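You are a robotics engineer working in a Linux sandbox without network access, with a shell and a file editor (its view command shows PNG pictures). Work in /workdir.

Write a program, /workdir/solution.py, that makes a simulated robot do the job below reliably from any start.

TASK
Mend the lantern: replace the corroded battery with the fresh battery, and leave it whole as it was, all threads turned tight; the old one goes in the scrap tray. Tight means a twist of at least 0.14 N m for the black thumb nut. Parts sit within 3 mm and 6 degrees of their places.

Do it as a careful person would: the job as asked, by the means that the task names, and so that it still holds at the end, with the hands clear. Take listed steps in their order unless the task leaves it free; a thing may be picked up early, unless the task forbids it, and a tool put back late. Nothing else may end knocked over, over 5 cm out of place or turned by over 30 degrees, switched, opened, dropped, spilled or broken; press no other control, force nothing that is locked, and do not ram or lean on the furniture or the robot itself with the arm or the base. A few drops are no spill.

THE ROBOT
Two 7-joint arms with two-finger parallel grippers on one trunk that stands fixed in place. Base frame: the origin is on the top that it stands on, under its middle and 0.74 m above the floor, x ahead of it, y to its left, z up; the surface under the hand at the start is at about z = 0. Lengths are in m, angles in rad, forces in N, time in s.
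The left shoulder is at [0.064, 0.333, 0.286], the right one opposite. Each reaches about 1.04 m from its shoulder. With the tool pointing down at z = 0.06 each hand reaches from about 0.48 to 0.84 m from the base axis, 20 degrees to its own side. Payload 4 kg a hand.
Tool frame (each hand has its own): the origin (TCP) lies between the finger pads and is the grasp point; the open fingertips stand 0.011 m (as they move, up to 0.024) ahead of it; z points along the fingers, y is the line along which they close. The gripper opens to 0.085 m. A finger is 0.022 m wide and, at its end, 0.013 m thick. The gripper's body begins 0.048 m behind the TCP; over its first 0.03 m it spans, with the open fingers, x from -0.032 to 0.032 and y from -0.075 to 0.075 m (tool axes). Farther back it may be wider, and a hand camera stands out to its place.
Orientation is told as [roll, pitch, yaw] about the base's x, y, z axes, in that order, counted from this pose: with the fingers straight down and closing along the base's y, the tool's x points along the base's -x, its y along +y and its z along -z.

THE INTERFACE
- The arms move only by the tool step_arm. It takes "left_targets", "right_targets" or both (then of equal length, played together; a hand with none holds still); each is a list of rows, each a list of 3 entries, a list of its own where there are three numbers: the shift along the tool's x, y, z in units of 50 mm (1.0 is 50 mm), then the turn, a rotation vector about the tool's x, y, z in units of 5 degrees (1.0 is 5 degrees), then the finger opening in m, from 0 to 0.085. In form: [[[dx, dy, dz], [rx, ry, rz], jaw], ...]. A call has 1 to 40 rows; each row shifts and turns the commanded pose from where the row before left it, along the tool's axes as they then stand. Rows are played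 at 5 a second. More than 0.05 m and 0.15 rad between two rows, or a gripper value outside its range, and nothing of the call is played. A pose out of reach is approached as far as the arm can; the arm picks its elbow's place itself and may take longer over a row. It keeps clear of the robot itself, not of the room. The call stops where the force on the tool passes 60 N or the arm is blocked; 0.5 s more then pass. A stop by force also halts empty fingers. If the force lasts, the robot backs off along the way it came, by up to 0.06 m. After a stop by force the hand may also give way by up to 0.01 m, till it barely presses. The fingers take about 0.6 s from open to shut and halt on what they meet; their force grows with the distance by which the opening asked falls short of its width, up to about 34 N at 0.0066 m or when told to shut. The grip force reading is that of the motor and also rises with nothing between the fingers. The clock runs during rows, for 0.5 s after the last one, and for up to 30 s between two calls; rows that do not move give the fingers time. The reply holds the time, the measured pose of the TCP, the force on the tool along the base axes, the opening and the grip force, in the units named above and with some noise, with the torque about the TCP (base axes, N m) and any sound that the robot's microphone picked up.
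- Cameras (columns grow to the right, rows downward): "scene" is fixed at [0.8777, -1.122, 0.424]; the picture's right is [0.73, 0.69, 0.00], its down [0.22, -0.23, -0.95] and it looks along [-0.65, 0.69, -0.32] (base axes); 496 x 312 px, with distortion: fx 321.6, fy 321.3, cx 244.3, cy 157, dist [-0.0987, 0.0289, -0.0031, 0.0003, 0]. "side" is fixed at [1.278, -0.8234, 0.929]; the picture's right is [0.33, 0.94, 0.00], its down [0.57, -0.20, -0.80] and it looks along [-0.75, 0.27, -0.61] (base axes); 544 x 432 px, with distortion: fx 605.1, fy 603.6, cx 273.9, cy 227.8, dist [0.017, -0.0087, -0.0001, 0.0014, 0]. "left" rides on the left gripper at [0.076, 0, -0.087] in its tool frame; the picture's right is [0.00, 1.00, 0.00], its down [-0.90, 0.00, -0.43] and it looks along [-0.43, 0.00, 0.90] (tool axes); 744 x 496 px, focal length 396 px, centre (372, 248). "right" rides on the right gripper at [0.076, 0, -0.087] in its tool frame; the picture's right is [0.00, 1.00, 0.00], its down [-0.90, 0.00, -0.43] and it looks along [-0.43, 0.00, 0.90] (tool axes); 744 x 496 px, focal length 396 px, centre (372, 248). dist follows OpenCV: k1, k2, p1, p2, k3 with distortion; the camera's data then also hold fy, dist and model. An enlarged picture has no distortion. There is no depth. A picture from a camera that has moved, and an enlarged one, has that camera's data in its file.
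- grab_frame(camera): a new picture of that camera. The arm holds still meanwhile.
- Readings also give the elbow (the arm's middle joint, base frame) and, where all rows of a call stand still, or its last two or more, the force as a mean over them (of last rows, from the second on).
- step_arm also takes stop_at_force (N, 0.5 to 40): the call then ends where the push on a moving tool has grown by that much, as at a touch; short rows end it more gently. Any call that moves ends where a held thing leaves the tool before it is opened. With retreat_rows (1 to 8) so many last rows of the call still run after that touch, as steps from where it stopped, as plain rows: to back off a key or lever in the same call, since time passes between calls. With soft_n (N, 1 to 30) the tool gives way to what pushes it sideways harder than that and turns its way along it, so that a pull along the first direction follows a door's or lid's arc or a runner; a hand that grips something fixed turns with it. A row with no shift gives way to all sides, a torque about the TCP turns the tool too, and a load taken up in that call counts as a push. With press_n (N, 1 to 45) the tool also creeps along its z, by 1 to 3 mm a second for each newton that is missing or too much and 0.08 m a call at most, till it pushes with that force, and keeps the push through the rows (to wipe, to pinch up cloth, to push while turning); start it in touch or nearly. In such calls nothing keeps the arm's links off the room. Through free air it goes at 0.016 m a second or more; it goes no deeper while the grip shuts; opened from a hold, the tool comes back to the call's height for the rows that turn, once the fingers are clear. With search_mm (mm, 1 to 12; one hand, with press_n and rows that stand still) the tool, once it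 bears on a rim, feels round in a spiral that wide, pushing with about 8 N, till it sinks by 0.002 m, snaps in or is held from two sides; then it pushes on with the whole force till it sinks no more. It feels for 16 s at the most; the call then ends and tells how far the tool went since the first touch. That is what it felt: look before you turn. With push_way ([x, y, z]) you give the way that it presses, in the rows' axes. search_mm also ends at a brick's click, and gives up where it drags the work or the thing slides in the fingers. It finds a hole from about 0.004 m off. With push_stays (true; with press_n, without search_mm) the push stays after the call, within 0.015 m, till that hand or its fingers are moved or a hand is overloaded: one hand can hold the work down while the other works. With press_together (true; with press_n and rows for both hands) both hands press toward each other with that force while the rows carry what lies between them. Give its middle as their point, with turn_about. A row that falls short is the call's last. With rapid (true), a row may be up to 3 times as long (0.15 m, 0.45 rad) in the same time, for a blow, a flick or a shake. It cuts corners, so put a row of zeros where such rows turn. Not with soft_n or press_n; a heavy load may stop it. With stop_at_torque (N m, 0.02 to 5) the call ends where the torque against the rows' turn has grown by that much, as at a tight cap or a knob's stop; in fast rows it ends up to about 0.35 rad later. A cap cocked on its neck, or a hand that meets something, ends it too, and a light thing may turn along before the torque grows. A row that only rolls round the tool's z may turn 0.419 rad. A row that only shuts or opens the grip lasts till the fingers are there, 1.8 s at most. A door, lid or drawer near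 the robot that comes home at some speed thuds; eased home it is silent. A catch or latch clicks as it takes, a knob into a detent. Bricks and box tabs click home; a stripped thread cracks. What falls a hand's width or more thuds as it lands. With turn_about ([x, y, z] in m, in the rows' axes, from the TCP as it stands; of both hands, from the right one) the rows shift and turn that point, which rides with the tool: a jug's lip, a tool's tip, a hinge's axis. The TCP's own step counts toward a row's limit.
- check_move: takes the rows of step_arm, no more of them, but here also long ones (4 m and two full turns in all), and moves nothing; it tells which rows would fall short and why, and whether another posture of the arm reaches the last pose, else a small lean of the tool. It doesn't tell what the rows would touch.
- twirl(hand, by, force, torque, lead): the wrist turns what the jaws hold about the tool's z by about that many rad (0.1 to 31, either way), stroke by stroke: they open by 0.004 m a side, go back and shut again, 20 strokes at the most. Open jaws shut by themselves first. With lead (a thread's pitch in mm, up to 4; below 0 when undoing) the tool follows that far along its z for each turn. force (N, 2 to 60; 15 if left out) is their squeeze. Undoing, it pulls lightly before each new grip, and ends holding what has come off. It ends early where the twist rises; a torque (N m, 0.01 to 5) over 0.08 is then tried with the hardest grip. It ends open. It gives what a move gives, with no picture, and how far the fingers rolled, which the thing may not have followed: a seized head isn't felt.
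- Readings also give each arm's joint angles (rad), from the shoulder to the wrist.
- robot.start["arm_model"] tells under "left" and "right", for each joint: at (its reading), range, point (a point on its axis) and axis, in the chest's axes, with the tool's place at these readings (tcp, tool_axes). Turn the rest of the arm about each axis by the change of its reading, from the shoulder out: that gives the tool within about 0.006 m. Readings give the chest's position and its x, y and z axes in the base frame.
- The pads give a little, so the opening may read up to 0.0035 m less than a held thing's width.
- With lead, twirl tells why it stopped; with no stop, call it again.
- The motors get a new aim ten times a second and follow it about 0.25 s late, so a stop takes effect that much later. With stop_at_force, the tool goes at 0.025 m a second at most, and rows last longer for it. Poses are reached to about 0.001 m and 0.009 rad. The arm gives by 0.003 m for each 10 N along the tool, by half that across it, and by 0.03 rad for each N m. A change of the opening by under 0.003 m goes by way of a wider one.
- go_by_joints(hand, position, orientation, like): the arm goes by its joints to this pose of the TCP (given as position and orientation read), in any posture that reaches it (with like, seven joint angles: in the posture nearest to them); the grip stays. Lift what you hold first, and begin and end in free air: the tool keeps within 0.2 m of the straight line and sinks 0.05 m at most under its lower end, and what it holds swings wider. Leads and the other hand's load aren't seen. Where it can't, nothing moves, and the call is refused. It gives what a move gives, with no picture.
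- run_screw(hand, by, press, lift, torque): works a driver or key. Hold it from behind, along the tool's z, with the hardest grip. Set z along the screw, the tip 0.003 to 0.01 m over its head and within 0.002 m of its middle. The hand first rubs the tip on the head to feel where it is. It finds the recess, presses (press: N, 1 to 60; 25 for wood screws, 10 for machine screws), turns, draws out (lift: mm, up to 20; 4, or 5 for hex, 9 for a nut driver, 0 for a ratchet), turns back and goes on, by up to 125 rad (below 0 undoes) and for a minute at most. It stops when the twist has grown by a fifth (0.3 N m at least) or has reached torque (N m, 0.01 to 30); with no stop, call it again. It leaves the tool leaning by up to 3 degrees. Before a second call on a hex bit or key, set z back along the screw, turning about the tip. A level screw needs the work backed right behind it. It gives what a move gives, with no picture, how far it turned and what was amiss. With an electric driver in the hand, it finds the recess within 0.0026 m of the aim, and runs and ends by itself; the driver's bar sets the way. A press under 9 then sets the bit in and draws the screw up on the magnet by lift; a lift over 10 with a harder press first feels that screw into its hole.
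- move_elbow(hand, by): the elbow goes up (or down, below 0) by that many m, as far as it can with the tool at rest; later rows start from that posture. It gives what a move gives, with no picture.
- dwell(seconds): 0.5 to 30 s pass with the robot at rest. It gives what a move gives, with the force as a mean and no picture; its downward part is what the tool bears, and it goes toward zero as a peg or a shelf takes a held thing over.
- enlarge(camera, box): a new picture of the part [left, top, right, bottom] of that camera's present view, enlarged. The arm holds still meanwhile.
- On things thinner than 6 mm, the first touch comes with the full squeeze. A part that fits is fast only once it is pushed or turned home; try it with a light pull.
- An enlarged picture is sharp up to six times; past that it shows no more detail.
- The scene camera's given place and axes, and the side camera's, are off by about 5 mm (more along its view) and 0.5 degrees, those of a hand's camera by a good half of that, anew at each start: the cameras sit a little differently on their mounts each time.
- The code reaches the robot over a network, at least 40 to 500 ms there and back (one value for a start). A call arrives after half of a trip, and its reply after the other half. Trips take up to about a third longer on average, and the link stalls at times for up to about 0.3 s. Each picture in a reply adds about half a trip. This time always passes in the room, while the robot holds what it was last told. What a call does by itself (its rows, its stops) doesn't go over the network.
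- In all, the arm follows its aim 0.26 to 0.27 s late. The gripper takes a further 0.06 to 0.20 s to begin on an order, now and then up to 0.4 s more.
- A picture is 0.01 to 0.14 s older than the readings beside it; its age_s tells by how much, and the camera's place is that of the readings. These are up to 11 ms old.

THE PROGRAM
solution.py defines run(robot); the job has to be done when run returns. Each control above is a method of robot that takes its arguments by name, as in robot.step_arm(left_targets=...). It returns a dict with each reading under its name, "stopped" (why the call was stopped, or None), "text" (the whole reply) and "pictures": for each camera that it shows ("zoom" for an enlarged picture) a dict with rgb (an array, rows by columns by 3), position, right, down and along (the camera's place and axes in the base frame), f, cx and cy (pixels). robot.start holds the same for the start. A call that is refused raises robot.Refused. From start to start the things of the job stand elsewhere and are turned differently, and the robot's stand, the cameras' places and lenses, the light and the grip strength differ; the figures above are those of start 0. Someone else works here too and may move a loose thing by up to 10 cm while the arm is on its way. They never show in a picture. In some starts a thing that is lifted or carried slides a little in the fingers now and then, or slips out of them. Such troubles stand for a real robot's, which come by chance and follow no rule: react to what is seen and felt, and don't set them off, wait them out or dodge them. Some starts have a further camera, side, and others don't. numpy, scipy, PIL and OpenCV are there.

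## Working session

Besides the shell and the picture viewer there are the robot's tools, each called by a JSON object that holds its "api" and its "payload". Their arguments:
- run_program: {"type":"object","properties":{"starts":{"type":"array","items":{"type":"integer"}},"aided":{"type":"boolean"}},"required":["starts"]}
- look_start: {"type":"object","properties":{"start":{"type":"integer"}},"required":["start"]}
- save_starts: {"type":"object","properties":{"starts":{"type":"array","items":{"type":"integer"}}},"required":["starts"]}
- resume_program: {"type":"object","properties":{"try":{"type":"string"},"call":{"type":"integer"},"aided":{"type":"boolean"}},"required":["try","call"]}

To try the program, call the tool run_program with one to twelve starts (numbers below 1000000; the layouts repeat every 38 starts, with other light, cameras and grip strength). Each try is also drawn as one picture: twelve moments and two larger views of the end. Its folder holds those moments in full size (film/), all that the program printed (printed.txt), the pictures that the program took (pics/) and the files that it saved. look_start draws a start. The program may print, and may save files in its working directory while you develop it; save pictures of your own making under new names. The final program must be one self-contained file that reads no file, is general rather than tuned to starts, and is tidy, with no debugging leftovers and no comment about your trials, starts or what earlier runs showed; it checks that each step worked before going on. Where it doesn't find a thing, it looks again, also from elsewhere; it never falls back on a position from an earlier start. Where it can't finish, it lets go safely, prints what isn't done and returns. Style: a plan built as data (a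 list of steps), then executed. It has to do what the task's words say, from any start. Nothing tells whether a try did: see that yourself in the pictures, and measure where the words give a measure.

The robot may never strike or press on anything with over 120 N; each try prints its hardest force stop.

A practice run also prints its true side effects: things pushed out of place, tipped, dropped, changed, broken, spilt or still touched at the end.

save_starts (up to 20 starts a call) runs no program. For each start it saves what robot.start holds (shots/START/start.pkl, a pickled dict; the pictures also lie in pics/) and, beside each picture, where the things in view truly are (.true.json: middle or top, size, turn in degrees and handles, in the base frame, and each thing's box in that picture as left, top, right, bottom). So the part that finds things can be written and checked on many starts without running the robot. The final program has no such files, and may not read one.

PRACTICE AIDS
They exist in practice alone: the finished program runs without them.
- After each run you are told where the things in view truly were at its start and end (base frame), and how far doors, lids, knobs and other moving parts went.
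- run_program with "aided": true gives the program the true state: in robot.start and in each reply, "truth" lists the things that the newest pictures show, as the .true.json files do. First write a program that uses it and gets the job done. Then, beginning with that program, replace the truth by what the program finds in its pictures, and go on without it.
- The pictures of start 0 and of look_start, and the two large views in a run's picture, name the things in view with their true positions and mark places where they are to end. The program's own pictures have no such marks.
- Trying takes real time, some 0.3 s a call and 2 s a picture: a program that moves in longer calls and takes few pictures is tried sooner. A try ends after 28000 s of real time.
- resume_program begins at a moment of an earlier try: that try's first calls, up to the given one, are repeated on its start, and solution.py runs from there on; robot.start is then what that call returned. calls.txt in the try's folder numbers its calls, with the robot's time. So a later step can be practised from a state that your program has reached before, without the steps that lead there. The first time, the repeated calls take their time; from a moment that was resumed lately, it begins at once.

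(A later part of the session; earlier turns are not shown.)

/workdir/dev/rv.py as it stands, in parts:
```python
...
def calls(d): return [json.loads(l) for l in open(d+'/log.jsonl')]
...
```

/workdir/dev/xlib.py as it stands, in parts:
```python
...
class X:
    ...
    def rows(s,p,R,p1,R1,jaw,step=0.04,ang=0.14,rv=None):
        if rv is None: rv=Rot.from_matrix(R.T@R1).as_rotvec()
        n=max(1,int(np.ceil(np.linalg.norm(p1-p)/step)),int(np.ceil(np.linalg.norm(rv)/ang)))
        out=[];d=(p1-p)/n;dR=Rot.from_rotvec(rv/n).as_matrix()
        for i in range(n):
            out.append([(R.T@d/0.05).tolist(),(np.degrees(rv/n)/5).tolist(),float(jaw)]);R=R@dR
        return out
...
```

{"api": "run_program", "payload": {"starts": [12,13,15,18,21,22,25,28,35,36,37,9], "aided": true}}

```text
start 12: the program ran to its end; ended at 1437 s after 493 calls; force stops 0; side effects: none; picture: runs/026_start12/film.png
truly, at the start (base frame, m): red lantern body middle [0.229, -0.184, 0.08], turned -82.0 degrees; fresh battery middle [0.443, -0.366, 0.024], turned 149.0 degrees; white lamp deck middle [0.229, -0.184, 0.101], turned -82.0 degrees; clear lantern globe middle [0.229, -0.184, 0.107], turned -82.0 degrees; red lantern hood middle [0.229, -0.184, 0.159], turned -82.0 degrees; black thumb nut middle [0.22, -0.121, 0.161], turned -82.0 degrees; black thumb nut middle [0.238, -0.248, 0.161], turned -82.0 degrees; scrap top [0.346, -0.511, 0.004], turned -56.0 degrees; leaflet middle [0.447, -0.044, 0.133], turned -61.0 degrees; scrap tray middle [0.346, -0.511, 0.016], turned -56.0 degrees
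truly, at the end (base frame, m): red lantern body middle [0.251, -0.144, 0.08], turned -102.0 degrees; fresh battery middle [0.252, -0.144, 0.029], turned -102.0 degrees; white lamp deck middle [0.252, -0.143, 0.101], turned -102.0 degrees; clear lantern globe middle [0.252, -0.143, 0.107], turned -155.0 degrees; red lantern hood middle [0.034, 0.212, 0.022], turned 144.0 degrees; black thumb nut middle [0.185, 0.07, 0.009], turned -22.0 degrees; black thumb nut middle [0.235, 0.02, 0.009], turned -20.0 degrees; corroded battery middle [0.345, -0.512, 0.028], turned -175.0 degrees; scrap top [0.346, -0.511, 0.004], turned -56.0 degrees; leaflet middle [0.447, -0.044, 0.133], turned -61.0 degrees; scrap tray middle [0.346, -0.511, 0.016], turned -56.0 degrees
put back the deck: the hand was stopped on its way
put back the hood: the hood has moved
put back the hood: no hand gets at the hood
put back the hood: no hand gets at the hood
put back the hood: no hand gets at the hood
put back the hood: no hand gets at the hood
put back the hood: no hand gets at the hood
put back the hood: no hand gets at the hood
put back the hood: no hand gets at the hood
Not done: put back the hood; screw on the second nut; screw on the first nut; tighten the first nut; tighten the second nut; return the lantern to its place; take the hands away
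sim 1437 real 2104 cpu 139 calls 493 pics 112

start 13: the program ran to its end; ended at 1723 s after 603 calls; force stops 0; side effects: none; picture: runs/026_start13/film.png
truly, at the start (base frame, m): red lantern body middle [0.242, -0.381, 0.08], turned -78.0 degrees; fresh battery middle [0.543, -0.504, 0.024], turned -4.0 degrees; white lamp deck middle [0.242, -0.381, 0.101], turned -78.0 degrees; clear lantern globe middle [0.242, -0.381, 0.107], turned -78.0 degrees; red lantern hood middle [0.242, -0.381, 0.159], turned -78.0 degrees; black thumb nut middle [0.229, -0.319, 0.161], turned -78.0 degrees; black thumb nut middle [0.255, -0.444, 0.161], turned -78.0 degrees; scrap top [0.395, -0.618, 0.004], turned -54.0 degrees; scrap tray middle [0.395, -0.618, 0.016], turned -54.0 degrees; leaflet middle [0.357, -0.14, 0.133], turned -52.0 degrees
truly, at the end (base frame, m): red lantern body middle [0.24, -0.382, 0.08], turned -79.0 degrees; fresh battery middle [0.24, -0.383, 0.029], turned -78.0 degrees; white lamp deck middle [0.24, -0.383, 0.101], turned -78.0 degrees; clear lantern globe middle [0.241, -0.383, 0.107], turned -33.0 degrees; red lantern hood middle [0.241, -0.383, 0.159], turned -78.0 degrees; black thumb nut middle [0.228, -0.32, 0.161], turned 65.0 degrees; black thumb nut middle [0.253, -0.445, 0.161], turned 116.0 degrees; corroded battery middle [0.403, -0.624, 0.028], turned 7.0 degrees; scrap top [0.403, -0.625, 0.004], turned -53.0 degrees
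screw on the first nut: the first nut is not between the fingers
The lantern is mended.
sim 1722 real 2644 cpu 112 calls 603 pics 126

start 15: the program ran to its end; ended at 1781 s after 717 calls; force stops 0; side effects: none; picture: runs/026_start15/film.png
truly, at the start (base frame, m): red lantern body middle [0.271, -0.337, 0.08], turned -21.0 degrees; fresh battery middle [0.479, -0.494, 0.024], turned -89.0 degrees; white lamp deck middle [0.271, -0.337, 0.101], turned -21.0 degrees; clear lantern globe middle [0.271, -0.337, 0.107], turned -21.0 degrees; red lantern hood middle [0.271, -0.337, 0.159], turned -21.0 degrees; black thumb nut middle [0.211, -0.314, 0.161], turned -21.0 degrees; black thumb nut middle [0.33, -0.36, 0.161], turned -21.0 degrees; scrap top [0.419, -0.684, 0.004], turned -45.0 degrees; leaflet middle [0.379, -0.091, 0.133], turned -43.0 degrees; scrap tray middle [0.419, -0.684, 0.016], turned -45.0 degrees
truly, at the end (base frame, m): red lantern body middle [0.268, -0.34, 0.08], turned -21.0 degrees; fresh battery middle [0.268, -0.34, 0.029], turned -20.0 degrees; white lamp deck middle [0.269, -0.34, 0.101], turned -21.0 degrees; clear lantern globe middle [0.269, -0.341, 0.107], turned -42.0 degrees; red lantern hood middle [0.269, -0.34, 0.159], turned -21.0 degrees; black thumb nut middle [0.208, -0.317, 0.161], turned -56.0 degrees; black thumb nut middle [0.328, -0.362, 0.161], turned 47.0 degrees; corroded battery middle [0.422, -0.682, 0.028], turned 15.0 degrees; scrap top [0.419, -0.684, 0.004], turned -45.0 degrees
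take off the first nut: the first nut is not between the fingers
take off the first nut: the first nut is not between the fingers
put back the bar: the fingers do not get round the bar
put back the bar: the bar has moved
screw on the first nut: the first nut is not between the fingers
tighten the first nut: the first nut is not between the fingers
tighten the first nut: the first nut is not between the fingers
tighten the first nut: the first nut is not between the fingers
tighten the first nut: the first nut is not between the fingers
The lantern is mended.
sim 1781 real 2654 cpu 132 calls 717 pics 151

start 18: the program ran to its end; ended at 1608 s after 585 calls; force stops 0; side effects: none; picture: runs/026_start18/film.png
truly, at the start (base frame, m): red lantern body middle [0.244, -0.238, 0.08], turned 32.0 degrees; fresh battery middle [0.489, -0.498, 0.024], turned 95.0 degrees; white lamp deck middle [0.244, -0.238, 0.101], turned 32.0 degrees; clear lantern globe middle [0.244, -0.238, 0.107], turned 32.0 degrees; red lantern hood middle [0.244, -0.238, 0.159], turned 32.0 degrees; black thumb nut middle [0.19, -0.272, 0.161], turned 32.0 degrees; black thumb nut middle [0.298, -0.204, 0.161], turned 32.0 degrees; scrap top [0.397, -0.675, 0.004], turned -52.0 degrees; leaflet middle [0.513, -0.139, 0.133], turned -52.0 degrees; scrap tray middle [0.397, -0.675, 0.016], turned -52.0 degrees
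truly, at the end (base frame, m): red lantern body middle [0.245, -0.24, 0.08], turned 32.0 degrees; fresh battery middle [0.245, -0.24, 0.029], turned 32.0 degrees; white lamp deck middle [0.244, -0.241, 0.101], turned 32.0 degrees; clear lantern globe middle [0.244, -0.24, 0.107], turned 25.0 degrees; red lantern hood middle [0.244, -0.24, 0.159], turned 32.0 degrees; black thumb nut middle [0.19, -0.274, 0.161], turned -111.0 degrees; black thumb nut middle [0.299, -0.207, 0.161], turned -58.0 degrees; corroded battery middle [0.398, -0.676, 0.028], turned 8.0 degrees; scrap top [0.397, -0.675, 0.004], turned -52.0 degrees
take off the hood: the hand was stopped on its way
put back the hood: the hood has moved
The lantern is mended.
sim 1608 real 2526 cpu 131 calls 585 pics 130

start 21: the program ran to its end; ended at 766 s after 252 calls; force stops 0; side effects: none; picture: runs/026_start21/film.png
truly, at the start (base frame, m): red lantern body middle [0.239, -0.222, 0.08], turned -8.0 degrees; fresh battery middle [0.405, -0.381, 0.024], turned 31.0 degrees; white lamp deck middle [0.239, -0.222, 0.101], turned -8.0 degrees; clear lantern globe middle [0.239, -0.222, 0.107], turned -8.0 degrees; red lantern hood middle [0.239, -0.222, 0.159], turned -8.0 degrees; black thumb nut middle [0.176, -0.214, 0.161], turned -8.0 degrees; black thumb nut middle [0.302, -0.231, 0.161], turned -8.0 degrees; scrap top [0.298, -0.503, 0.004], turned -55.0 degrees; leaflet middle [0.322, 0.027, 0.133], turned -49.0 degrees; scrap tray middle [0.298, -0.503, 0.016], turned -55.0 degrees
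truly, at the end (base frame, m): red lantern body middle [0.298, -0.22, 0.08], turned -51.0 degrees; fresh battery middle [0.405, -0.381, 0.024], turned 31.0 degrees; yellow hold-down bar middle [0.278, -0.196, 0.059], turned -51.0 degrees; white lamp deck middle [0.435, -0.655, 0.033], turned 5.0 degrees; clear lantern globe middle [0.534, -0.278, 0.035], turned 4.0 degrees; red lantern hood middle [0.508, -0.48, 0.022], turned 27.0 degrees; black thumb nut middle [0.512, -0.206, 0.009], turned -73.0 degrees; black thumb nut middle [0.46, -0.254, 0.009], turned 14.0 degrees; corroded battery middle [0.298, -0.22, 0.029], turned -51.0 degrees; scrap top [0.298, -0.503, 0.004], turned -55.0 degrees; scrap tray middle [0.298, -0.503, 0.016], turned -55.0 degrees; leaflet middle [0.322, 0.027, 0.133], turned -49.0 degrees
take out the bar: no hand gets at the bar
take out the bar: no hand gets at the bar
take out the bar: no hand gets at the bar
take out the bar: no hand gets at the bar
take out the bar: no hand gets at the bar
take out the bar: no hand gets at the bar
take out the bar: no hand gets at the bar
take out the bar: no hand gets at the bar
Not done: take out the bar; scrap the corroded battery; put in the fresh battery; put back the bar; put back the deck; put back the globe; put back the hood; screw on the second nut; screw on the first nut; tighten the first nut; tighten the second nut; return the lantern to its place; take the hands away
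sim 766 real 1361 cpu 100 calls 252 pics 50

start 22: the program ran to its end; ended at 1790 s after 681 calls; force stops 0; side effects: none; picture: runs/026_start22/film.png
truly, at the start (base frame, m): red lantern body middle [0.206, -0.235, 0.08], turned -13.0 degrees; fresh battery middle [0.489, -0.398, 0.024], turned -107.0 degrees; white lamp deck middle [0.206, -0.235, 0.101], turned -13.0 degrees; clear lantern globe middle [0.206, -0.235, 0.107], turned -13.0 degrees; red lantern hood middle [0.206, -0.235, 0.159], turned -13.0 degrees; black thumb nut middle [0.144, -0.22, 0.161], turned -13.0 degrees; black thumb nut middle [0.269, -0.25, 0.161], turned -13.0 degrees; scrap top [0.419, -0.616, 0.004], turned -64.0 degrees; leaflet middle [0.379, -0.004, 0.133], turned -44.0 degrees; scrap tray middle [0.419, -0.616, 0.016], turned -64.0 degrees
truly, at the end (base frame, m): red lantern body middle [0.203, -0.233, 0.08], turned 168.0 degrees; fresh battery middle [0.202, -0.234, 0.029], turned 168.0 degrees; white lamp deck middle [0.204, -0.233, 0.101], turned 168.0 degrees; clear lantern globe middle [0.203, -0.233, 0.107], turned -92.0 degrees; red lantern hood middle [0.203, -0.233, 0.159], turned 169.0 degrees; black thumb nut middle [0.266, -0.246, 0.161], turned -39.0 degrees; black thumb nut middle [0.14, -0.221, 0.161], turned 27.0 degrees; corroded battery middle [0.422, -0.615, 0.028], turned -4.0 degrees; scrap top [0.419, -0.616, 0.004], turned -64.0 degrees; leaflet middle [0.379, -0.004, 0.133], turned -44.0 degrees
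find the things on it: the leaflet is not to be seen
take off the first nut: the first nut is not between the fingers
put back the deck: the deck has moved
put back the hood: the arm found no way
return the lantern to its place: the lantern has moved
The lantern is mended.
sim 1790 real 2841 cpu 187 calls 681 pics 148

start 25: the program ran to its end; ended at 2486 s after 1105 calls; force stops 0; side effects: none; picture: runs/026_start25/film.png
truly, at the start (base frame, m): red lantern body middle [0.132, -0.184, 0.08], turned -67.0 degrees; fresh battery middle [-0.071, -0.186, 0.024], turned 138.0 degrees; white lamp deck middle [0.132, -0.184, 0.101], turned -67.0 degrees; clear lantern globe middle [0.132, -0.184, 0.107], turned -67.0 degrees; red lantern hood middle [0.132, -0.184, 0.159], turned -67.0 degrees; black thumb nut middle [0.107, -0.125, 0.161], turned -67.0 degrees; black thumb nut middle [0.156, -0.243, 0.161], turned -67.0 degrees; scrap top [0.202, -0.414, 0.004], turned -43.0 degrees; leaflet middle [0.343, -0.053, 0.133], turned -32.0 degrees; scrap tray middle [0.202, -0.414, 0.016], turned -43.0 degrees
truly, at the end (base frame, m): red lantern body middle [0.142, -0.158, 0.08], turned -37.0 degrees; fresh battery middle [0.141, -0.158, 0.029], turned -37.0 degrees; white lamp deck middle [0.142, -0.159, 0.101], turned 144.0 degrees; clear lantern globe middle [0.142, -0.159, 0.107], turned -26.0 degrees; red lantern hood middle [0.142, -0.159, 0.159], turned 143.0 degrees; black thumb nut middle [-0.016, -0.121, 0.009], turned -163.0 degrees; black thumb nut middle [0.091, -0.12, 0.161], turned -84.0 degrees; corroded battery middle [0.203, -0.415, 0.028], turned -104.0 degrees; scrap top [0.202, -0.414, 0.004], turned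 -43.0 degrees; leaflet middle [0.343, -0.053, 0.133], turned -32.0 degrees; scrap tray middle [0.202, -0.414, 0.016], turned -43.0 degrees
put in the fresh battery: the lantern has moved
screw on the first nut: the arm found no way
screw on the first nut: no grip takes the first nut to the lantern
screw on the first nut: no grip takes the first nut to the lantern
screw on the first nut: no grip takes the first nut to the lantern
screw on the first nut: no grip takes the first nut to the lantern
screw on the first nut: no grip takes the first nut to the lantern
screw on the first nut: no grip takes the first nut to the lantern
screw on the first nut: the fingers do not get round the first nut
Not done: screw on the first nut; tighten the first nut; tighten the second nut; return the lantern to its place; take the hands away
sim 2486 real 3362 cpu 190 calls 1105 pics 255

start 28: the program ran to its end; ended at 1652 s after 665 calls; force stops 0; side effects: none; picture: runs/026_start28/film.png
truly, at the start (base frame, m): red lantern body middle [0.25, -0.242, 0.08], turned -40.0 degrees; fresh battery middle [0.424, -0.342, 0.024], turned 53.0 degrees; white lamp deck middle [0.25, -0.242, 0.101], turned -40.0 degrees; clear lantern globe middle [0.25, -0.242, 0.107], turned -40.0 degrees; red lantern hood middle [0.25, -0.242, 0.159], turned -40.0 degrees; black thumb nut middle [0.202, -0.2, 0.161], turned -40.0 degrees; black thumb nut middle [0.299, -0.283, 0.161], turned -40.0 degrees; scrap top [0.336, -0.557, 0.004], turned -35.0 degrees; leaflet middle [0.428, -0.074, 0.133], turned -40.0 degrees; scrap tray middle [0.336, -0.557, 0.016], turned -35.0 degrees
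truly, at the end (base frame, m): red lantern body middle [0.254, -0.243, 0.08], turned -40.0 degrees; fresh battery middle [0.255, -0.243, 0.029], turned -40.0 degrees; white lamp deck middle [0.254, -0.242, 0.101], turned 140.0 degrees; clear lantern globe middle [0.254, -0.243, 0.107], turned 3.0 degrees; red lantern hood middle [0.254, -0.243, 0.159], turned 139.0 degrees; black thumb nut middle [0.205, -0.202, 0.161], turned 143.0 degrees; black thumb nut middle [0.303, -0.284, 0.161], turned 84.0 degrees; corroded battery middle [0.336, -0.558, 0.028], turned -95.0 degrees; scrap top [0.336, -0.557, 0.004], turned -35.0 degrees
take off the first nut: the first nut is not between the fingers
screw on the second nut: the nut did not take the thread
The lantern is mended.
sim 1652 real 2531 cpu 129 calls 665 pics 132

start 35: the program ran to its end; ended at 1740 s after 622 calls; force stops 0; side effects: none; picture: runs/026_start35/film.png
truly, at the start (base frame, m): red lantern body middle [0.224, -0.252, 0.08], turned -71.0 degrees; fresh battery middle [0.433, -0.453, 0.024], turned -44.0 degrees; white lamp deck middle [0.224, -0.252, 0.101], turned -71.0 degrees; clear lantern globe middle [0.224, -0.252, 0.107], turned -71.0 degrees; red lantern hood middle [0.224, -0.252, 0.159], turned -71.0 degrees; black thumb nut middle [0.203, -0.192, 0.161], turned -71.0 degrees; black thumb nut middle [0.245, -0.313, 0.161], turned -71.0 degrees; scrap top [0.345, -0.566, 0.004], turned -28.0 degrees; leaflet middle [0.409, -0.015, 0.133], turned -32.0 degrees; scrap tray middle [0.345, -0.566, 0.016], turned -28.0 degrees
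truly, at the end (base frame, m): red lantern body middle [0.225, -0.252, 0.08], turned -73.0 degrees; fresh battery middle [0.225, -0.253, 0.029], turned -73.0 degrees; white lamp deck middle [0.225, -0.251, 0.101], turned -73.0 degrees; clear lantern globe middle [0.225, -0.252, 0.107], turned -164.0 degrees; red lantern hood middle [0.225, -0.252, 0.159], turned -72.0 degrees; black thumb nut middle [0.206, -0.191, 0.161], turned 90.0 degrees; black thumb nut middle [0.244, -0.313, 0.161], turned 6.0 degrees; corroded battery middle [0.345, -0.565, 0.028], turned 92.0 degrees; scrap top [0.345, -0.566, 0.004], turned -28.0 degrees; leaflet middle [0.409, -0.015, 0.133], turned -32.0 degrees
screw on the first nut: the first nut is not between the fingers
tighten the first nut: the first nut has moved
The lantern is mended.
sim 1739 real 2706 cpu 147 calls 622 pics 134

start 36: the program ran to its end; ended at 1110 s after 398 calls; force stops 0; side effects: none; picture: runs/026_start36/film.png
truly, at the start (base frame, m): red lantern body middle [0.231, -0.166, 0.08], turned -60.0 degrees; fresh battery middle [0.234, -0.443, 0.024], turned -13.0 degrees; white lamp deck middle [0.231, -0.166, 0.101], turned -60.0 degrees; clear lantern globe middle [0.231, -0.166, 0.107], turned -60.0 degrees; red lantern hood middle [0.231, -0.166, 0.159], turned -60.0 degrees; black thumb nut middle [0.199, -0.11, 0.161], turned -60.0 degrees; black thumb nut middle [0.263, -0.221, 0.161], turned -60.0 degrees; scrap top [0.475, -0.521, 0.004], turned -65.0 degrees; leaflet middle [0.455, -0.054, 0.133], turned -52.0 degrees; scrap tray middle [0.475, -0.521, 0.016], turned -65.0 degrees
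truly, at the end (base frame, m): red lantern body middle [0.228, -0.114, 0.08], turned -26.0 degrees; fresh battery middle [0.234, -0.443, 0.024], turned -13.0 degrees; yellow hold-down bar middle [-0.066, 0.146, 0.007], turned 141.0 degrees; white lamp deck middle [-0.216, -0.029, 0.033], turned 132.0 degrees; clear lantern globe middle [0.436, -0.304, 0.035], turned -6.0 degrees; red lantern hood middle [0.084, 0.121, 0.022], turned 132.0 degrees; black thumb nut middle [0.186, 0.047, 0.009], turned -39.0 degrees; black thumb nut middle [0.412, -0.23, 0.009], turned -49.0 degrees; scrap top [0.475, -0.521, 0.004], turned -65.0 degrees
take off the first nut: the first nut is not between the fingers
take off the first nut: the first nut is not between the fingers
take off the first nut: the first nut is not between the fingers
take off the first nut: the first nut is not between the fingers
take off the first nut: the first nut is not between the fingers
take off the second nut: the second nut is not between the fingers
take off the second nut: the second nut is not between the fingers
take off the second nut: the second nut is not between the fingers
take off the second nut: the second nut is not between the fingers
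scrap the corroded battery: the arm found no way
scrap the corroded battery: the arm found no way
scrap the corroded battery: the arm found no way
scrap the corroded battery: the arm found no way
scrap the corroded battery: the arm found no way
scrap the corroded battery: the arm found no way
scrap the corroded battery: the arm found no way
scrap the corroded battery: the arm found no way
Not done: scrap the corroded battery; put in the fresh battery; put back the bar; put back the deck; put back the globe; put back the hood; screw on the second nut; screw on the first nut; tighten the first nut; tighten the second nut; return the lantern to its place; take the hands away
sim 1110 real 2108 cpu 506 calls 398 pics 81

start 37: the program ran to its end; ended at 1125 s after 454 calls; force stops 0; side effects: none; picture: runs/026_start37/film.png
truly, at the start (base frame, m): red lantern body middle [0.246, -0.372, 0.08], turned -21.0 degrees; fresh battery middle [0.448, -0.472, 0.024], turned -9.0 degrees; white lamp deck middle [0.246, -0.372, 0.101], turned -21.0 degrees; clear lantern globe middle [0.246, -0.372, 0.107], turned -21.0 degrees; red lantern hood middle [0.246, -0.372, 0.159], turned -21.0 degrees; black thumb nut middle [0.187, -0.348, 0.161], turned -21.0 degrees; black thumb nut middle [0.306, -0.395, 0.161], turned -21.0 degrees; scrap top [0.446, -0.679, 0.004], turned -44.0 degrees; leaflet middle [0.458, -0.221, 0.133], turned -40.0 degrees; scrap tray middle [0.446, -0.679, 0.016], turned -44.0 degrees
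truly, at the end (base frame, m): red lantern body middle [0.329, -0.353, 0.08], turned -40.0 degrees; fresh battery middle [0.329, -0.352, 0.029], turned -40.0 degrees; white lamp deck middle [0.329, -0.352, 0.101], turned -40.0 degrees; clear lantern globe middle [0.328, -0.353, 0.107], turned 4.0 degrees; red lantern hood middle [0.26, 0.02, 0.022], turned 60.0 degrees; black thumb nut middle [0.336, -0.605, 0.009], turned 4.0 degrees; black thumb nut middle [0.385, -0.554, 0.009], turned 124.0 degrees; corroded battery middle [0.45, -0.679, 0.028], turned 16.0 degrees; scrap top [0.446, -0.679, 0.004], turned -44.0 degrees; leaflet middle [0.458, -0.221, 0.133], turned -40.0 degrees; scrap tray middle [0.446, -0.679, 0.016], turned -44.0 degrees
put back the hood: the arm found no way
put back the hood: no hand gets at the hood
put back the hood: no hand gets at the hood
put back the hood: no hand gets at the hood
put back the hood: no hand gets at the hood
put back the hood: no hand gets at the hood
put back the hood: no hand gets at the hood
put back the hood: no hand gets at the hood
Not done: put back the hood; screw on the second nut; screw on the first nut; tighten the first nut; tighten the second nut; return the lantern to its place; take the hands away
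sim 1125 real 1756 cpu 116 calls 454 pics 100

start 9: the program ran to its end; ended at 1374 s after 517 calls; force stops 0; side effects: none; picture: runs/026_start9/film.png
truly, at the start (base frame, m): red lantern body middle [0.242, -0.359, 0.08], turned -126.0 degrees; fresh battery middle [0.46, -0.419, 0.024], turned 71.0 degrees; white lamp deck middle [0.242, -0.359, 0.101], turned -126.0 degrees; clear lantern globe middle [0.242, -0.359, 0.107], turned -126.0 degrees; red lantern hood middle [0.242, -0.359, 0.159], turned -126.0 degrees; black thumb nut middle [0.28, -0.307, 0.161], turned -126.0 degrees; black thumb nut middle [0.204, -0.41, 0.161], turned -126.0 degrees; scrap top [0.319, -0.548, 0.004], turned -27.0 degrees; leaflet middle [0.494, -0.185, 0.133], turned -42.0 degrees; scrap tray middle [0.319, -0.548, 0.016], turned -27.0 degrees
truly, at the end (base frame, m): red lantern body middle [0.339, -0.339, 0.08], turned -79.0 degrees; fresh battery middle [0.339, -0.338, 0.029], turned -79.0 degrees; white lamp deck middle [0.338, -0.338, 0.101], turned -79.0 degrees; clear lantern globe middle [0.597, -0.548, 0.035], turned -18.0 degrees; red lantern hood middle [0.185, 0.045, 0.022], turned 72.0 degrees; black thumb nut middle [0.285, 0.02, 0.009], turned 120.0 degrees; black thumb nut middle [0.46, -0.554, 0.009], turned -31.0 degrees; corroded battery middle [0.318, -0.548, 0.028], turned -87.0 degrees; scrap top [0.319, -0.548, 0.004], turned -27.0 degrees; leaflet middle [0.494, -0.185, 0.133], turned -42.0 degrees; scrap tray middle [0.319, -0.548, 0.016], turned -27.0 degrees
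put back the globe: the fingers do not get round the globe
put back the globe: the globe is not to be seen
put back the globe: the globe was not where it had been
put back the globe: no hand gets at the globe
put back the globe: no hand gets at the globe
put back the globe: no hand gets at the globe
put back the globe: no hand gets at the globe
put back the globe: no hand gets at the globe
Not done: put back the globe; put back the hood; screw on the second nut; screw on the first nut; tighten the first nut; tighten the second nut; return the lantern to its place; take the hands away
sim 1374 real 2072 cpu 165 calls 517 pics 116
```

```bash
cd /workdir; for s in 12 13 15 18 21 22 25 28 35 36 37 9; do echo "== $s"; grep -E "TROUBLE|REFUSED|thud|leant|crack" runs/026_start$s/log.txt | cut -c1-260 | awk '{k=substr($0,1,60); if(k!=p)print; p=k}' | head -12; done; cd dev; python slides.py 026
```

```text
== 12
!!!! TROUBLE the hand was stopped on its way [('put_in', 1512), ('bring', 1370), ('take', 1294), ('go', 635)]
!!!! TROUBLE the hood has moved [('put_in', 1512), ('bring', 1370), ('take', 1278), ('reach_for', 1256)]
!!!! TROUBLE no hand gets at the hood [('put_in', 1512), ('bring', 1370), ('first_grip', 1020)]
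== 13
!!!! TROUBLE the first nut is not between the fingers [('put_in', 1512), ('bring', 1380), ('put', 1349), ('screw_on', 1447), ('run_down', 1456), ('check_grip', 1269)]
== 15
!!!! TROUBLE the first nut is not between the fingers [('take_off', 1497), ('take', 1282), ('unscrew', 1417), ('check_grip', 1269)]
!!!! TROUBLE the fingers do not get round the bar [('put_in', 1512), ('bring', 1370), ('take', 1278), ('reach_for', 1260)]
!!!! TROUBLE the bar has moved [('put_in', 1512), ('bring', 1370), ('take', 1278), ('reach_for', 1256)]
!!!! TROUBLE the first nut is not between the fingers [('put_in', 1512), ('bring', 1380), ('put', 1349), ('screw_on', 1447), ('run_down', 1456), ('check_grip', 1269)]
!!!! TROUBLE the first nut is not between the fingers [('tighten', 1476), ('run_down', 1456), ('check_grip', 1269)]
== 18
!!!! TROUBLE the hand was stopped on its way [('take_off', 1499), ('set_aside', 1359), ('put', 1347), ('set_down', 1302), ('go', 635)]
!!!! TROUBLE the hood has moved [('put_in', 1512), ('bring', 1370), ('take', 1278), ('reach_for', 1256)]
== 21
!!!! TROUBLE no hand gets at the bar [('take_off', 1497), ('first_grip', 1020)]
== 22
!!!! TROUBLE the leaflet is not to be seen [('survey', 1192), ('find', 1189)]
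!!!! TROUBLE the first nut is not between the fingers [('take_off', 1497), ('take', 1282), ('unscrew', 1417), ('check_grip', 1269)]
!!!! TROUBLE the deck has moved [('put_in', 1512), ('bring', 1370), ('take', 1278), ('reach_for', 1256)]
!!!! TROUBLE the arm found no way [('put_in', 1512), ('bring', 1370), ('take', 1278), ('reach_for', 1247), ('travel', 1143), ('move', 1134)]
!!!! TROUBLE the lantern has moved [('return_lantern', 1519), ('haul', 1391), ('take', 1278), ('reach_for', 1264)]
== 25
!!!! TROUBLE the lantern has moved [('put_in', 1512), ('bring', 1380), ('put', 1351), ('insert', 1316), ('confirm', 826)]
 616 REFUSED go_by_joints put_in>bring>put>travel>move>swing it found no way there; nothing moved
!!!! TROUBLE the arm found no way [('put_in', 1512), ('bring', 1380), ('put', 1341), ('travel', 1143), ('move', 1134)]
!!!! TROUBLE no grip takes the first nut to the lantern [('put_in', 1512), ('bring', 1382)]
!!!! TROUBLE the fingers do not get round the first nut [('put_in', 1512), ('bring', 1370), ('take', 1278), ('reach_for', 1260)]
== 28
!!!! TROUBLE the first nut is not between the fingers [('take_off', 1497), ('take', 1282), ('unscrew', 1417), ('check_grip', 1269)]
!!!! TROUBLE the nut did not take the thread [('put_in', 1512), ('bring', 1380), ('put', 1349), ('screw_on', 1445)]
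== 35
!!!! TROUBLE the first nut is not between the fingers [('put_in', 1512), ('bring', 1380), ('put', 1349), ('screw_on', 1447), ('run_down', 1456), ('check_grip', 1269)]
!!!! TROUBLE the first nut has moved [('tighten', 1465), ('reach_for', 1256)]
== 36
!!!! TROUBLE the first nut is not between the fingers [('take_off', 1497), ('take', 1282), ('unscrew', 1417), ('check_grip', 1269)]
!!!! TROUBLE the second nut is not between the fingers [('take_off', 1497), ('take', 1282), ('unscrew', 1417), ('check_grip', 1269)]
!!!! TROUBLE the arm found no way [('scrap', 1504), ('bring', 1364), ('look_at', 1209), ('find', 1178), ('scan', 1170), ('travel', 1142), ('stow', 1139), ('move', 1134)]
== 37
!!!! TROUBLE the arm found no way [('put_in', 1512), ('bring', 1370), ('take', 1278), ('reach_for', 1247), ('travel', 1143), ('move', 1134)]
!!!! TROUBLE no hand gets at the hood [('put_in', 1512), ('bring', 1370), ('first_grip', 1020)]
== 9
!!!! TROUBLE the fingers do not get round the globe [('put_in', 1512), ('bring', 1370), ('take', 1278), ('reach_for', 1260)]
!!!! TROUBLE the globe is not to be seen [('put_in', 1512), ('bring', 1370), ('take', 1278), ('reach_for', 1250), ('look_at', 1209), ('find', 1189)]
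!!!! TROUBLE the globe was not where it had been [('put_in', 1512), ('bring', 1370), ('take', 1278), ('reach_for', 1250), ('look_at', 1210)]
!!!! TROUBLE no hand gets at the globe [('put_in', 1512), ('bring', 1370), ('first_grip', 1020)]
/026_start12 holds 14
   335 bar True  [27.1 -0.2 19.6 89.8  0. ] -> [ 27.6   0.   19.7 -89.8   3. ]  >set_aside>put>sight_held>view
   353 bar True  [28.6  0.5 19.  89.7  0. ] -> [28.6 -0.4 18.5 89.7  3. ]  t_in>bring>put>sight_held>view
/026_start13 holds 16
   340 bar True  [ 28.9  -0.2  19.6 -89.8   0. ] -> [28.5 -0.5 19.7 89.8  1. ]  t_in>bring>put>sight_held>view
/026_start15 holds 18
   285 bar True  [28.8  0.1 19.5 90.   0. ] -> [ 28.8  -0.2  19.1 -89.7   1. ]  >set_aside>put>sight_held>view
   377 bar True  [ 28.3  -0.2  19.2 -89.9   0. ] -> [28.2 -0.2 19.1 89.5  1. ]  t_in>bring>put>sight_held>view
/026_start18 holds 16
   162 second nut True  [-1.2 -0.2 17.8 58.8  0. ] -> [-1.8  0.5 16.9 34.8  0. ]  >set_aside>put>sight_held>view
   248 bar True  [29.1  0.5 20.1 89.6  0. ] -> [ 28.7   0.6  19.1 -89.7   0. ]  >set_aside>put>sight_held>view
   326 bar True  [ 28.1   0.4  19.6 -89.3   0. ] -> [28.1  0.3 19.5 89.9  1. ]  t_in>bring>put>sight_held>view
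/026_start21 holds 6

/026_start22 holds 17
   220 hood True  [-0.3  0.5 23.7 -0.   0. ] -> [-0.3 -0.6 26.8 -0.   0. ]  >set_aside>put>sight_held>view
   287 bar True  None -> [ 28.4   0.4  21.1 -89.8   3. ]  take_off>take>sight_held>view
   337 fresh battery True  [ 3.1 -0.5 30.6  0.   1. ] -> [ 3.7 -0.3 33.2 -0.   1. ]  ing>put>insert>sight_held>view
   375 bar True  [27.5  0.3 19.6 89.4  0. ] -> [ 27.8  -0.5  19.9 -89.7   0. ]  ing>put>insert>sight_held>view
   379 bar True  [ 27.8  -0.5  19.9 -89.7   0. ] -> [28.2  0.2 19.9 89.8  0. ]  ing>put>insert>sight_held>view
   457 globe True  [ 2.   0.5 28.8  3.8  0. ] -> [ 0.3  0.1 28.9  7.9  1. ]  ing>put>insert>sight_held>view
   524 second nut True  [  1.1   0.4  17.9 -53.5   0. ] -> [  0.5   0.3  17.5 -38.4   0. ]  t_in>bring>put>sight_held>view
/026_start25 holds 40
   436 bar True  [26.3  0.4 18.2 89.7  1. ] -> [ 27.1   0.4  18.3 -89.9   1. ]  ing>put>insert>sight_held>view
/026_start28 holds 17

/026_start35 holds 16
   317 fresh battery True  [ 3.6 -0.1 31.4 -0.1  0. ] -> [ 3.9  0.3 31.  -0.2  3. ]  ing>put>insert>sight_held>view
   429 globe True  [ 0.4  0.1 28.8 -0.7  0. ] -> [ 0.9 -0.5 29.  -0.8  3. ]  ing>put>insert>sight_held>view
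/026_start36 holds 16
   303 second nut True  [ 2.2  0.  13.3 89.1  1. ] -> [ 3.1  0.2 13.5 67.1  0. ]  >set_aside>put>sight_held>view
   325 hood True  [-1.3  0.2 24.4 -0.6  0. ] -> [-1.8  0.  35.7 -0.5  1. ]  >set_aside>put>sight_held>view
   392 bar True  [28.7  0.4 19.5 89.9  0. ] -> [ 29.1  -0.3  19.2 -89.7   1. ]  >set_aside>put>sight_held>view
/026_start37 holds 12
   343 bar True  [ 27.5  -0.1  18.9 -90.    0. ] -> [28.  -0.6 18.8 89.7  1. ]  t_in>bring>put>sight_held>view
   345 bar True  [28.  -0.6 18.8 89.7  1. ] -> [ 28.2   0.2  19.  -89.9   0. ]  ing>put>insert>sight_held>view
s/026_start9 holds 11
   243 globe True  [ 0.4 -0.  28.8  0.2  0. ] -> [ 0.2  0.4 28.1  4.9  0. ]  >set_aside>put>sight_held>view
   293 bar True  [29.  -0.1 20.1 89.9  2. ] -> [ 28.6  -0.1  19.6 -89.8   0. ]  >set_aside>put>sight_held>view
   377 bar True  [ 28.4  -0.7  19.4 -89.1   0. ] -> [ 28.6   0.1  22.3 -89.6   3. ]  t_in>bring>put>sight_held>view
   379 bar True  [ 28.6   0.1  22.3 -89.6   3. ] -> [ 28.   -0.1  22.6 -89.7   0. ]  ing>put>insert>sight_held>view
   385 bar True  [ 28.   -0.1  22.6 -89.7   0. ] -> [28.  -0.6 24.2 89.9  3. ]  ing>put>insert>sight_held>view
```

```bash
cd /workdir; grep -B14 -A3 -m1 "TROUBLE the first nut is not" runs/026_start36/log.txt | cut -c1-170; echo; grep -B10 -A3 -m1 "TROUBLE the first nut is not" runs/026_start15/log.txt | cut -c1-170; echo;  grep -B6 -A3 -m1 "TROUBLE the first nut is not" runs/026_start13/log.txt | cut -c1-170
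```

```text
  74 t245 step_ r take_off>take>reach_for>settle (0.2807 -0.1614 0.2109) y1.70 w0.0339 F(0.3 1.1 -0.5)
  75 t247 step_ r take_off>take>reach_for (0.2811 -0.1625 0.1785) y1.70 w0.0339 F(1.0 -0.6 0.1)
  76 t247 grab_ r take_off>take>reach_for>view pic26
       sight lantern good 93/110 doubt 0.1 ERR(0.2 -1.1 0.0) 0.2 tilt 0/0.0
       sight first nut good 42/46 doubt 0.1 ERR(0.5 -0.2 0.0) 0.0 tilt 0/0.0
  77 t250 step_ r take_off>take>reach_for>settle (0.2796 -0.1620 0.1797) y2.16 w0.0339 F(0.5 -0.2 -0.1)
  78 t252 step_ r take_off>take>reach_for>settle (0.2807 -0.1619 0.1794) y2.16 w0.0339 F(-0.2 -0.1 0.0)
  79 t253 step_ r take_off>take>grip (0.2806 -0.1620 0.1794) y2.16 w0.0216 F(-0.5 -0.3 1.8)
  80 t254 step_ r take_off>take>unscrew (0.2806 -0.1620 0.1794) y2.16 w0.0216 F(-1.2 -1.4 6.2)
  81 t257 step_ r take_off>take>unscrew (0.2808 -0.1617 0.1795) y2.96 w0.0216 F(-1.8 -1.5 8.4)
  82 t261 step_ r take_off>take>unscrew (0.2806 -0.1619 0.1799) y0.08 w0.0216 F(-3.2 -1.1 6.5)
  83 t262 step_ r take_off>take>unscrew>on_thread (0.2806 -0.1619 0.1801) y0.08 w0.0216 F(-0.2 0.7 -2.9)
  84 t267 step_ r take_off>take>unscrew>regrip (0.2811 -0.1622 0.1806) y2.67 w0.0322 F(-0.4 -0.2 0.7)
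  85 t272 step_ r take_off>take>unscrew (0.2816 -0.1621 0.1816) y0.60 w0.0210 F(1.9 -1.1 -0.2)
!!!! TROUBLE the first nut is not between the fingers [('take_off', 1497), ('take', 1282), ('unscrew', 1417), ('check_grip', 1269)]
  86 t273 step_ r recover>grip (0.2812 -0.1621 0.1814) y0.60 w0.0287 F(0.3 -0.2 0.2)
  87 t277 step_ r recover (0.2807 -0.1621 0.2493) y0.60 w0.0287 F(0.8 -0.5 -0.3)
==== 4 take off the first nut (call 87)

  67 t214 step_ r take_off>take>unscrew (0.3880 -0.3620 0.1792) y1.64 w0.0215 F(-1.1 -0.8 8.0)
  68 t218 step_ r take_off>take>unscrew (0.3888 -0.3618 0.1793) y-1.24 w0.0215 F(-2.0 0.4 4.9)
  69 t220 step_ r take_off>take>unscrew>on_thread (0.3888 -0.3618 0.1793) y-1.25 w0.0215 F(-0.3 0.7 0.1)
  70 t221 step_ r take_off>take>unscrew>on_thread (0.3883 -0.3631 0.1794) y-1.25 w0.0215 F(1.0 0.2 -3.0)
  71 t225 step_ r take_off>take>unscrew>regrip (0.3882 -0.3614 0.1817) y1.92 w0.0323 F(0.2 0.0 0.2)
  72 t230 step_ r take_off>take>unscrew (0.3862 -0.3620 0.1825) y-0.15 w0.0216 F(-2.8 -0.1 3.9)
  73 t231 step_ r take_off>take>unscrew>on_thread (0.3876 -0.3616 0.1823) y-0.15 w0.0216 F(-1.9 -0.3 -2.4)
  74 t232 step_ r take_off>take>unscrew>on_thread (0.3875 -0.3615 0.1825) y-0.15 w0.0216 F(-0.5 0.1 -5.8)
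  75 t238 step_ r take_off>take>unscrew>regrip (0.3883 -0.3624 0.1815) y1.91 w0.0321 F(0.0 0.1 -0.5)
  76 t242 step_ r take_off>take>unscrew (0.3882 -0.3621 0.1820) y-0.16 w0.0216 F(-2.6 0.1 2.1)
!!!! TROUBLE the first nut is not between the fingers [('take_off', 1497), ('take', 1282), ('unscrew', 1417), ('check_grip', 1269)]
  77 t244 step_ r recover>grip (0.3883 -0.3618 0.1814) y-0.16 w0.0301 F(-1.1 0.0 0.6)
  78 t247 step_ r recover (0.3886 -0.3610 0.2500) y-0.16 w0.0301 F(0.0 0.0 0.0)
==== 4 take off the first nut (call 78)

 527 t1521 step_ r put_in>bring>put>screw_on>run_down>regrip (0.3364 -0.4954 0.1834) y-2.46 w0.0322 F(-0.3 0.0 0.3)
 528 t1525 step_ r put_in>bring>put>screw_on>run_down (0.3364 -0.4922 0.1820) y-0.39 w0.0221 F(-0.4 2.9 -0.2)
 529 t1530 step_ r put_in>bring>put>screw_on>run_down>regrip (0.3356 -0.4948 0.1806) y-2.47 w0.0326 F(0.4 -0.4 0.9)
 530 t1536 step_ r put_in>bring>put>screw_on>run_down (0.3345 -0.4961 0.1806) y-0.38 w0.0217 F(-1.2 -0.7 -0.1)
 531 t1540 step_ r put_in>bring>put>screw_on>run_down>regrip (0.3366 -0.4927 0.1834) y-2.47 w0.0317 F(-2.7 1.7 1.1)
 532 t1546 step_ r put_in>bring>put>screw_on>run_down (0.3370 -0.4920 0.1804) y-0.39 w0.0180 F(0.1 -0.9 -0.2)
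!!!! TROUBLE the first nut is not between the fingers [('put_in', 1512), ('bring', 1380), ('put', 1349), ('screw_on', 1447), ('run_down', 1456), ('check_grip', 1269)]
 533 t1550 step_ r recover (0.3367 -0.4931 0.2504) y-0.39 w0.0180 F(0.3 -1.0 0.7)
==== 18 screw on the first nut (call 533)
 534 t1550 grab_ r put_in>view pic115
```

```bash
cd /workdir; cat > dev/w.py <<'E'
from rv import *
import sys
for d in sorted(glob.glob('/workdir/runs/'+sys.argv[1]+'_start*')):
    out=[]
    for c in calls(d):
        if c['call']!='step_arm': continue
        side='left' if 'left_targets' in c['args'] else 'right'; r=c['reply']; rows=c['args'][side+'_targets']
        if rows[-1][2]<0.02 and ('unscrew' in c['where'] or 'run_down' in c['where']) and len(rows)>8:
            out.append((round(r[side+'_grip_width']*1000,1),round(r[side+'_finger_force'])))
    a=np.array(out); print(d[-8:],len(a),'w',a[:,0].min(),np.median(a[:,0]),a[:,0].max(),'F',a[:,1].min(),np.median(a[:,1]),a[:,1].max())
E
cd dev; python w.py 026
```

```text
_start12 20 w 21.2 21.85 22.2 F 11.0 13.0 42.0
_start13 38 w 18.0 21.6 22.2 F 0.0 14.0 36.0
_start15 36 w 21.1 21.75 22.3 F 9.0 12.0 32.0
_start18 38 w 20.9 21.4 22.1 F 12.0 14.0 42.0
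_start21 20 w 21.4 21.8 22.2 F 15.0 17.0 34.0
_start22 38 w 20.8 21.5 22.3 F 10.0 13.0 35.0
_start25 28 w 21.0 21.3 22.3 F 14.0 15.0 38.0
_start28 38 w 21.0 21.7 22.2 F 10.0 12.0 38.0
_start35 38 w 18.0 21.4 22.3 F 0.0 14.0 34.0
_start36 22 w 21.0 21.65 22.2 F 8.0 19.0 32.0
_start37 19 w 21.1 21.7 22.3 F 14.0 18.0 37.0
6_start9 20 w 21.7 21.9 22.3 F 14.0 18.0 37.0
```

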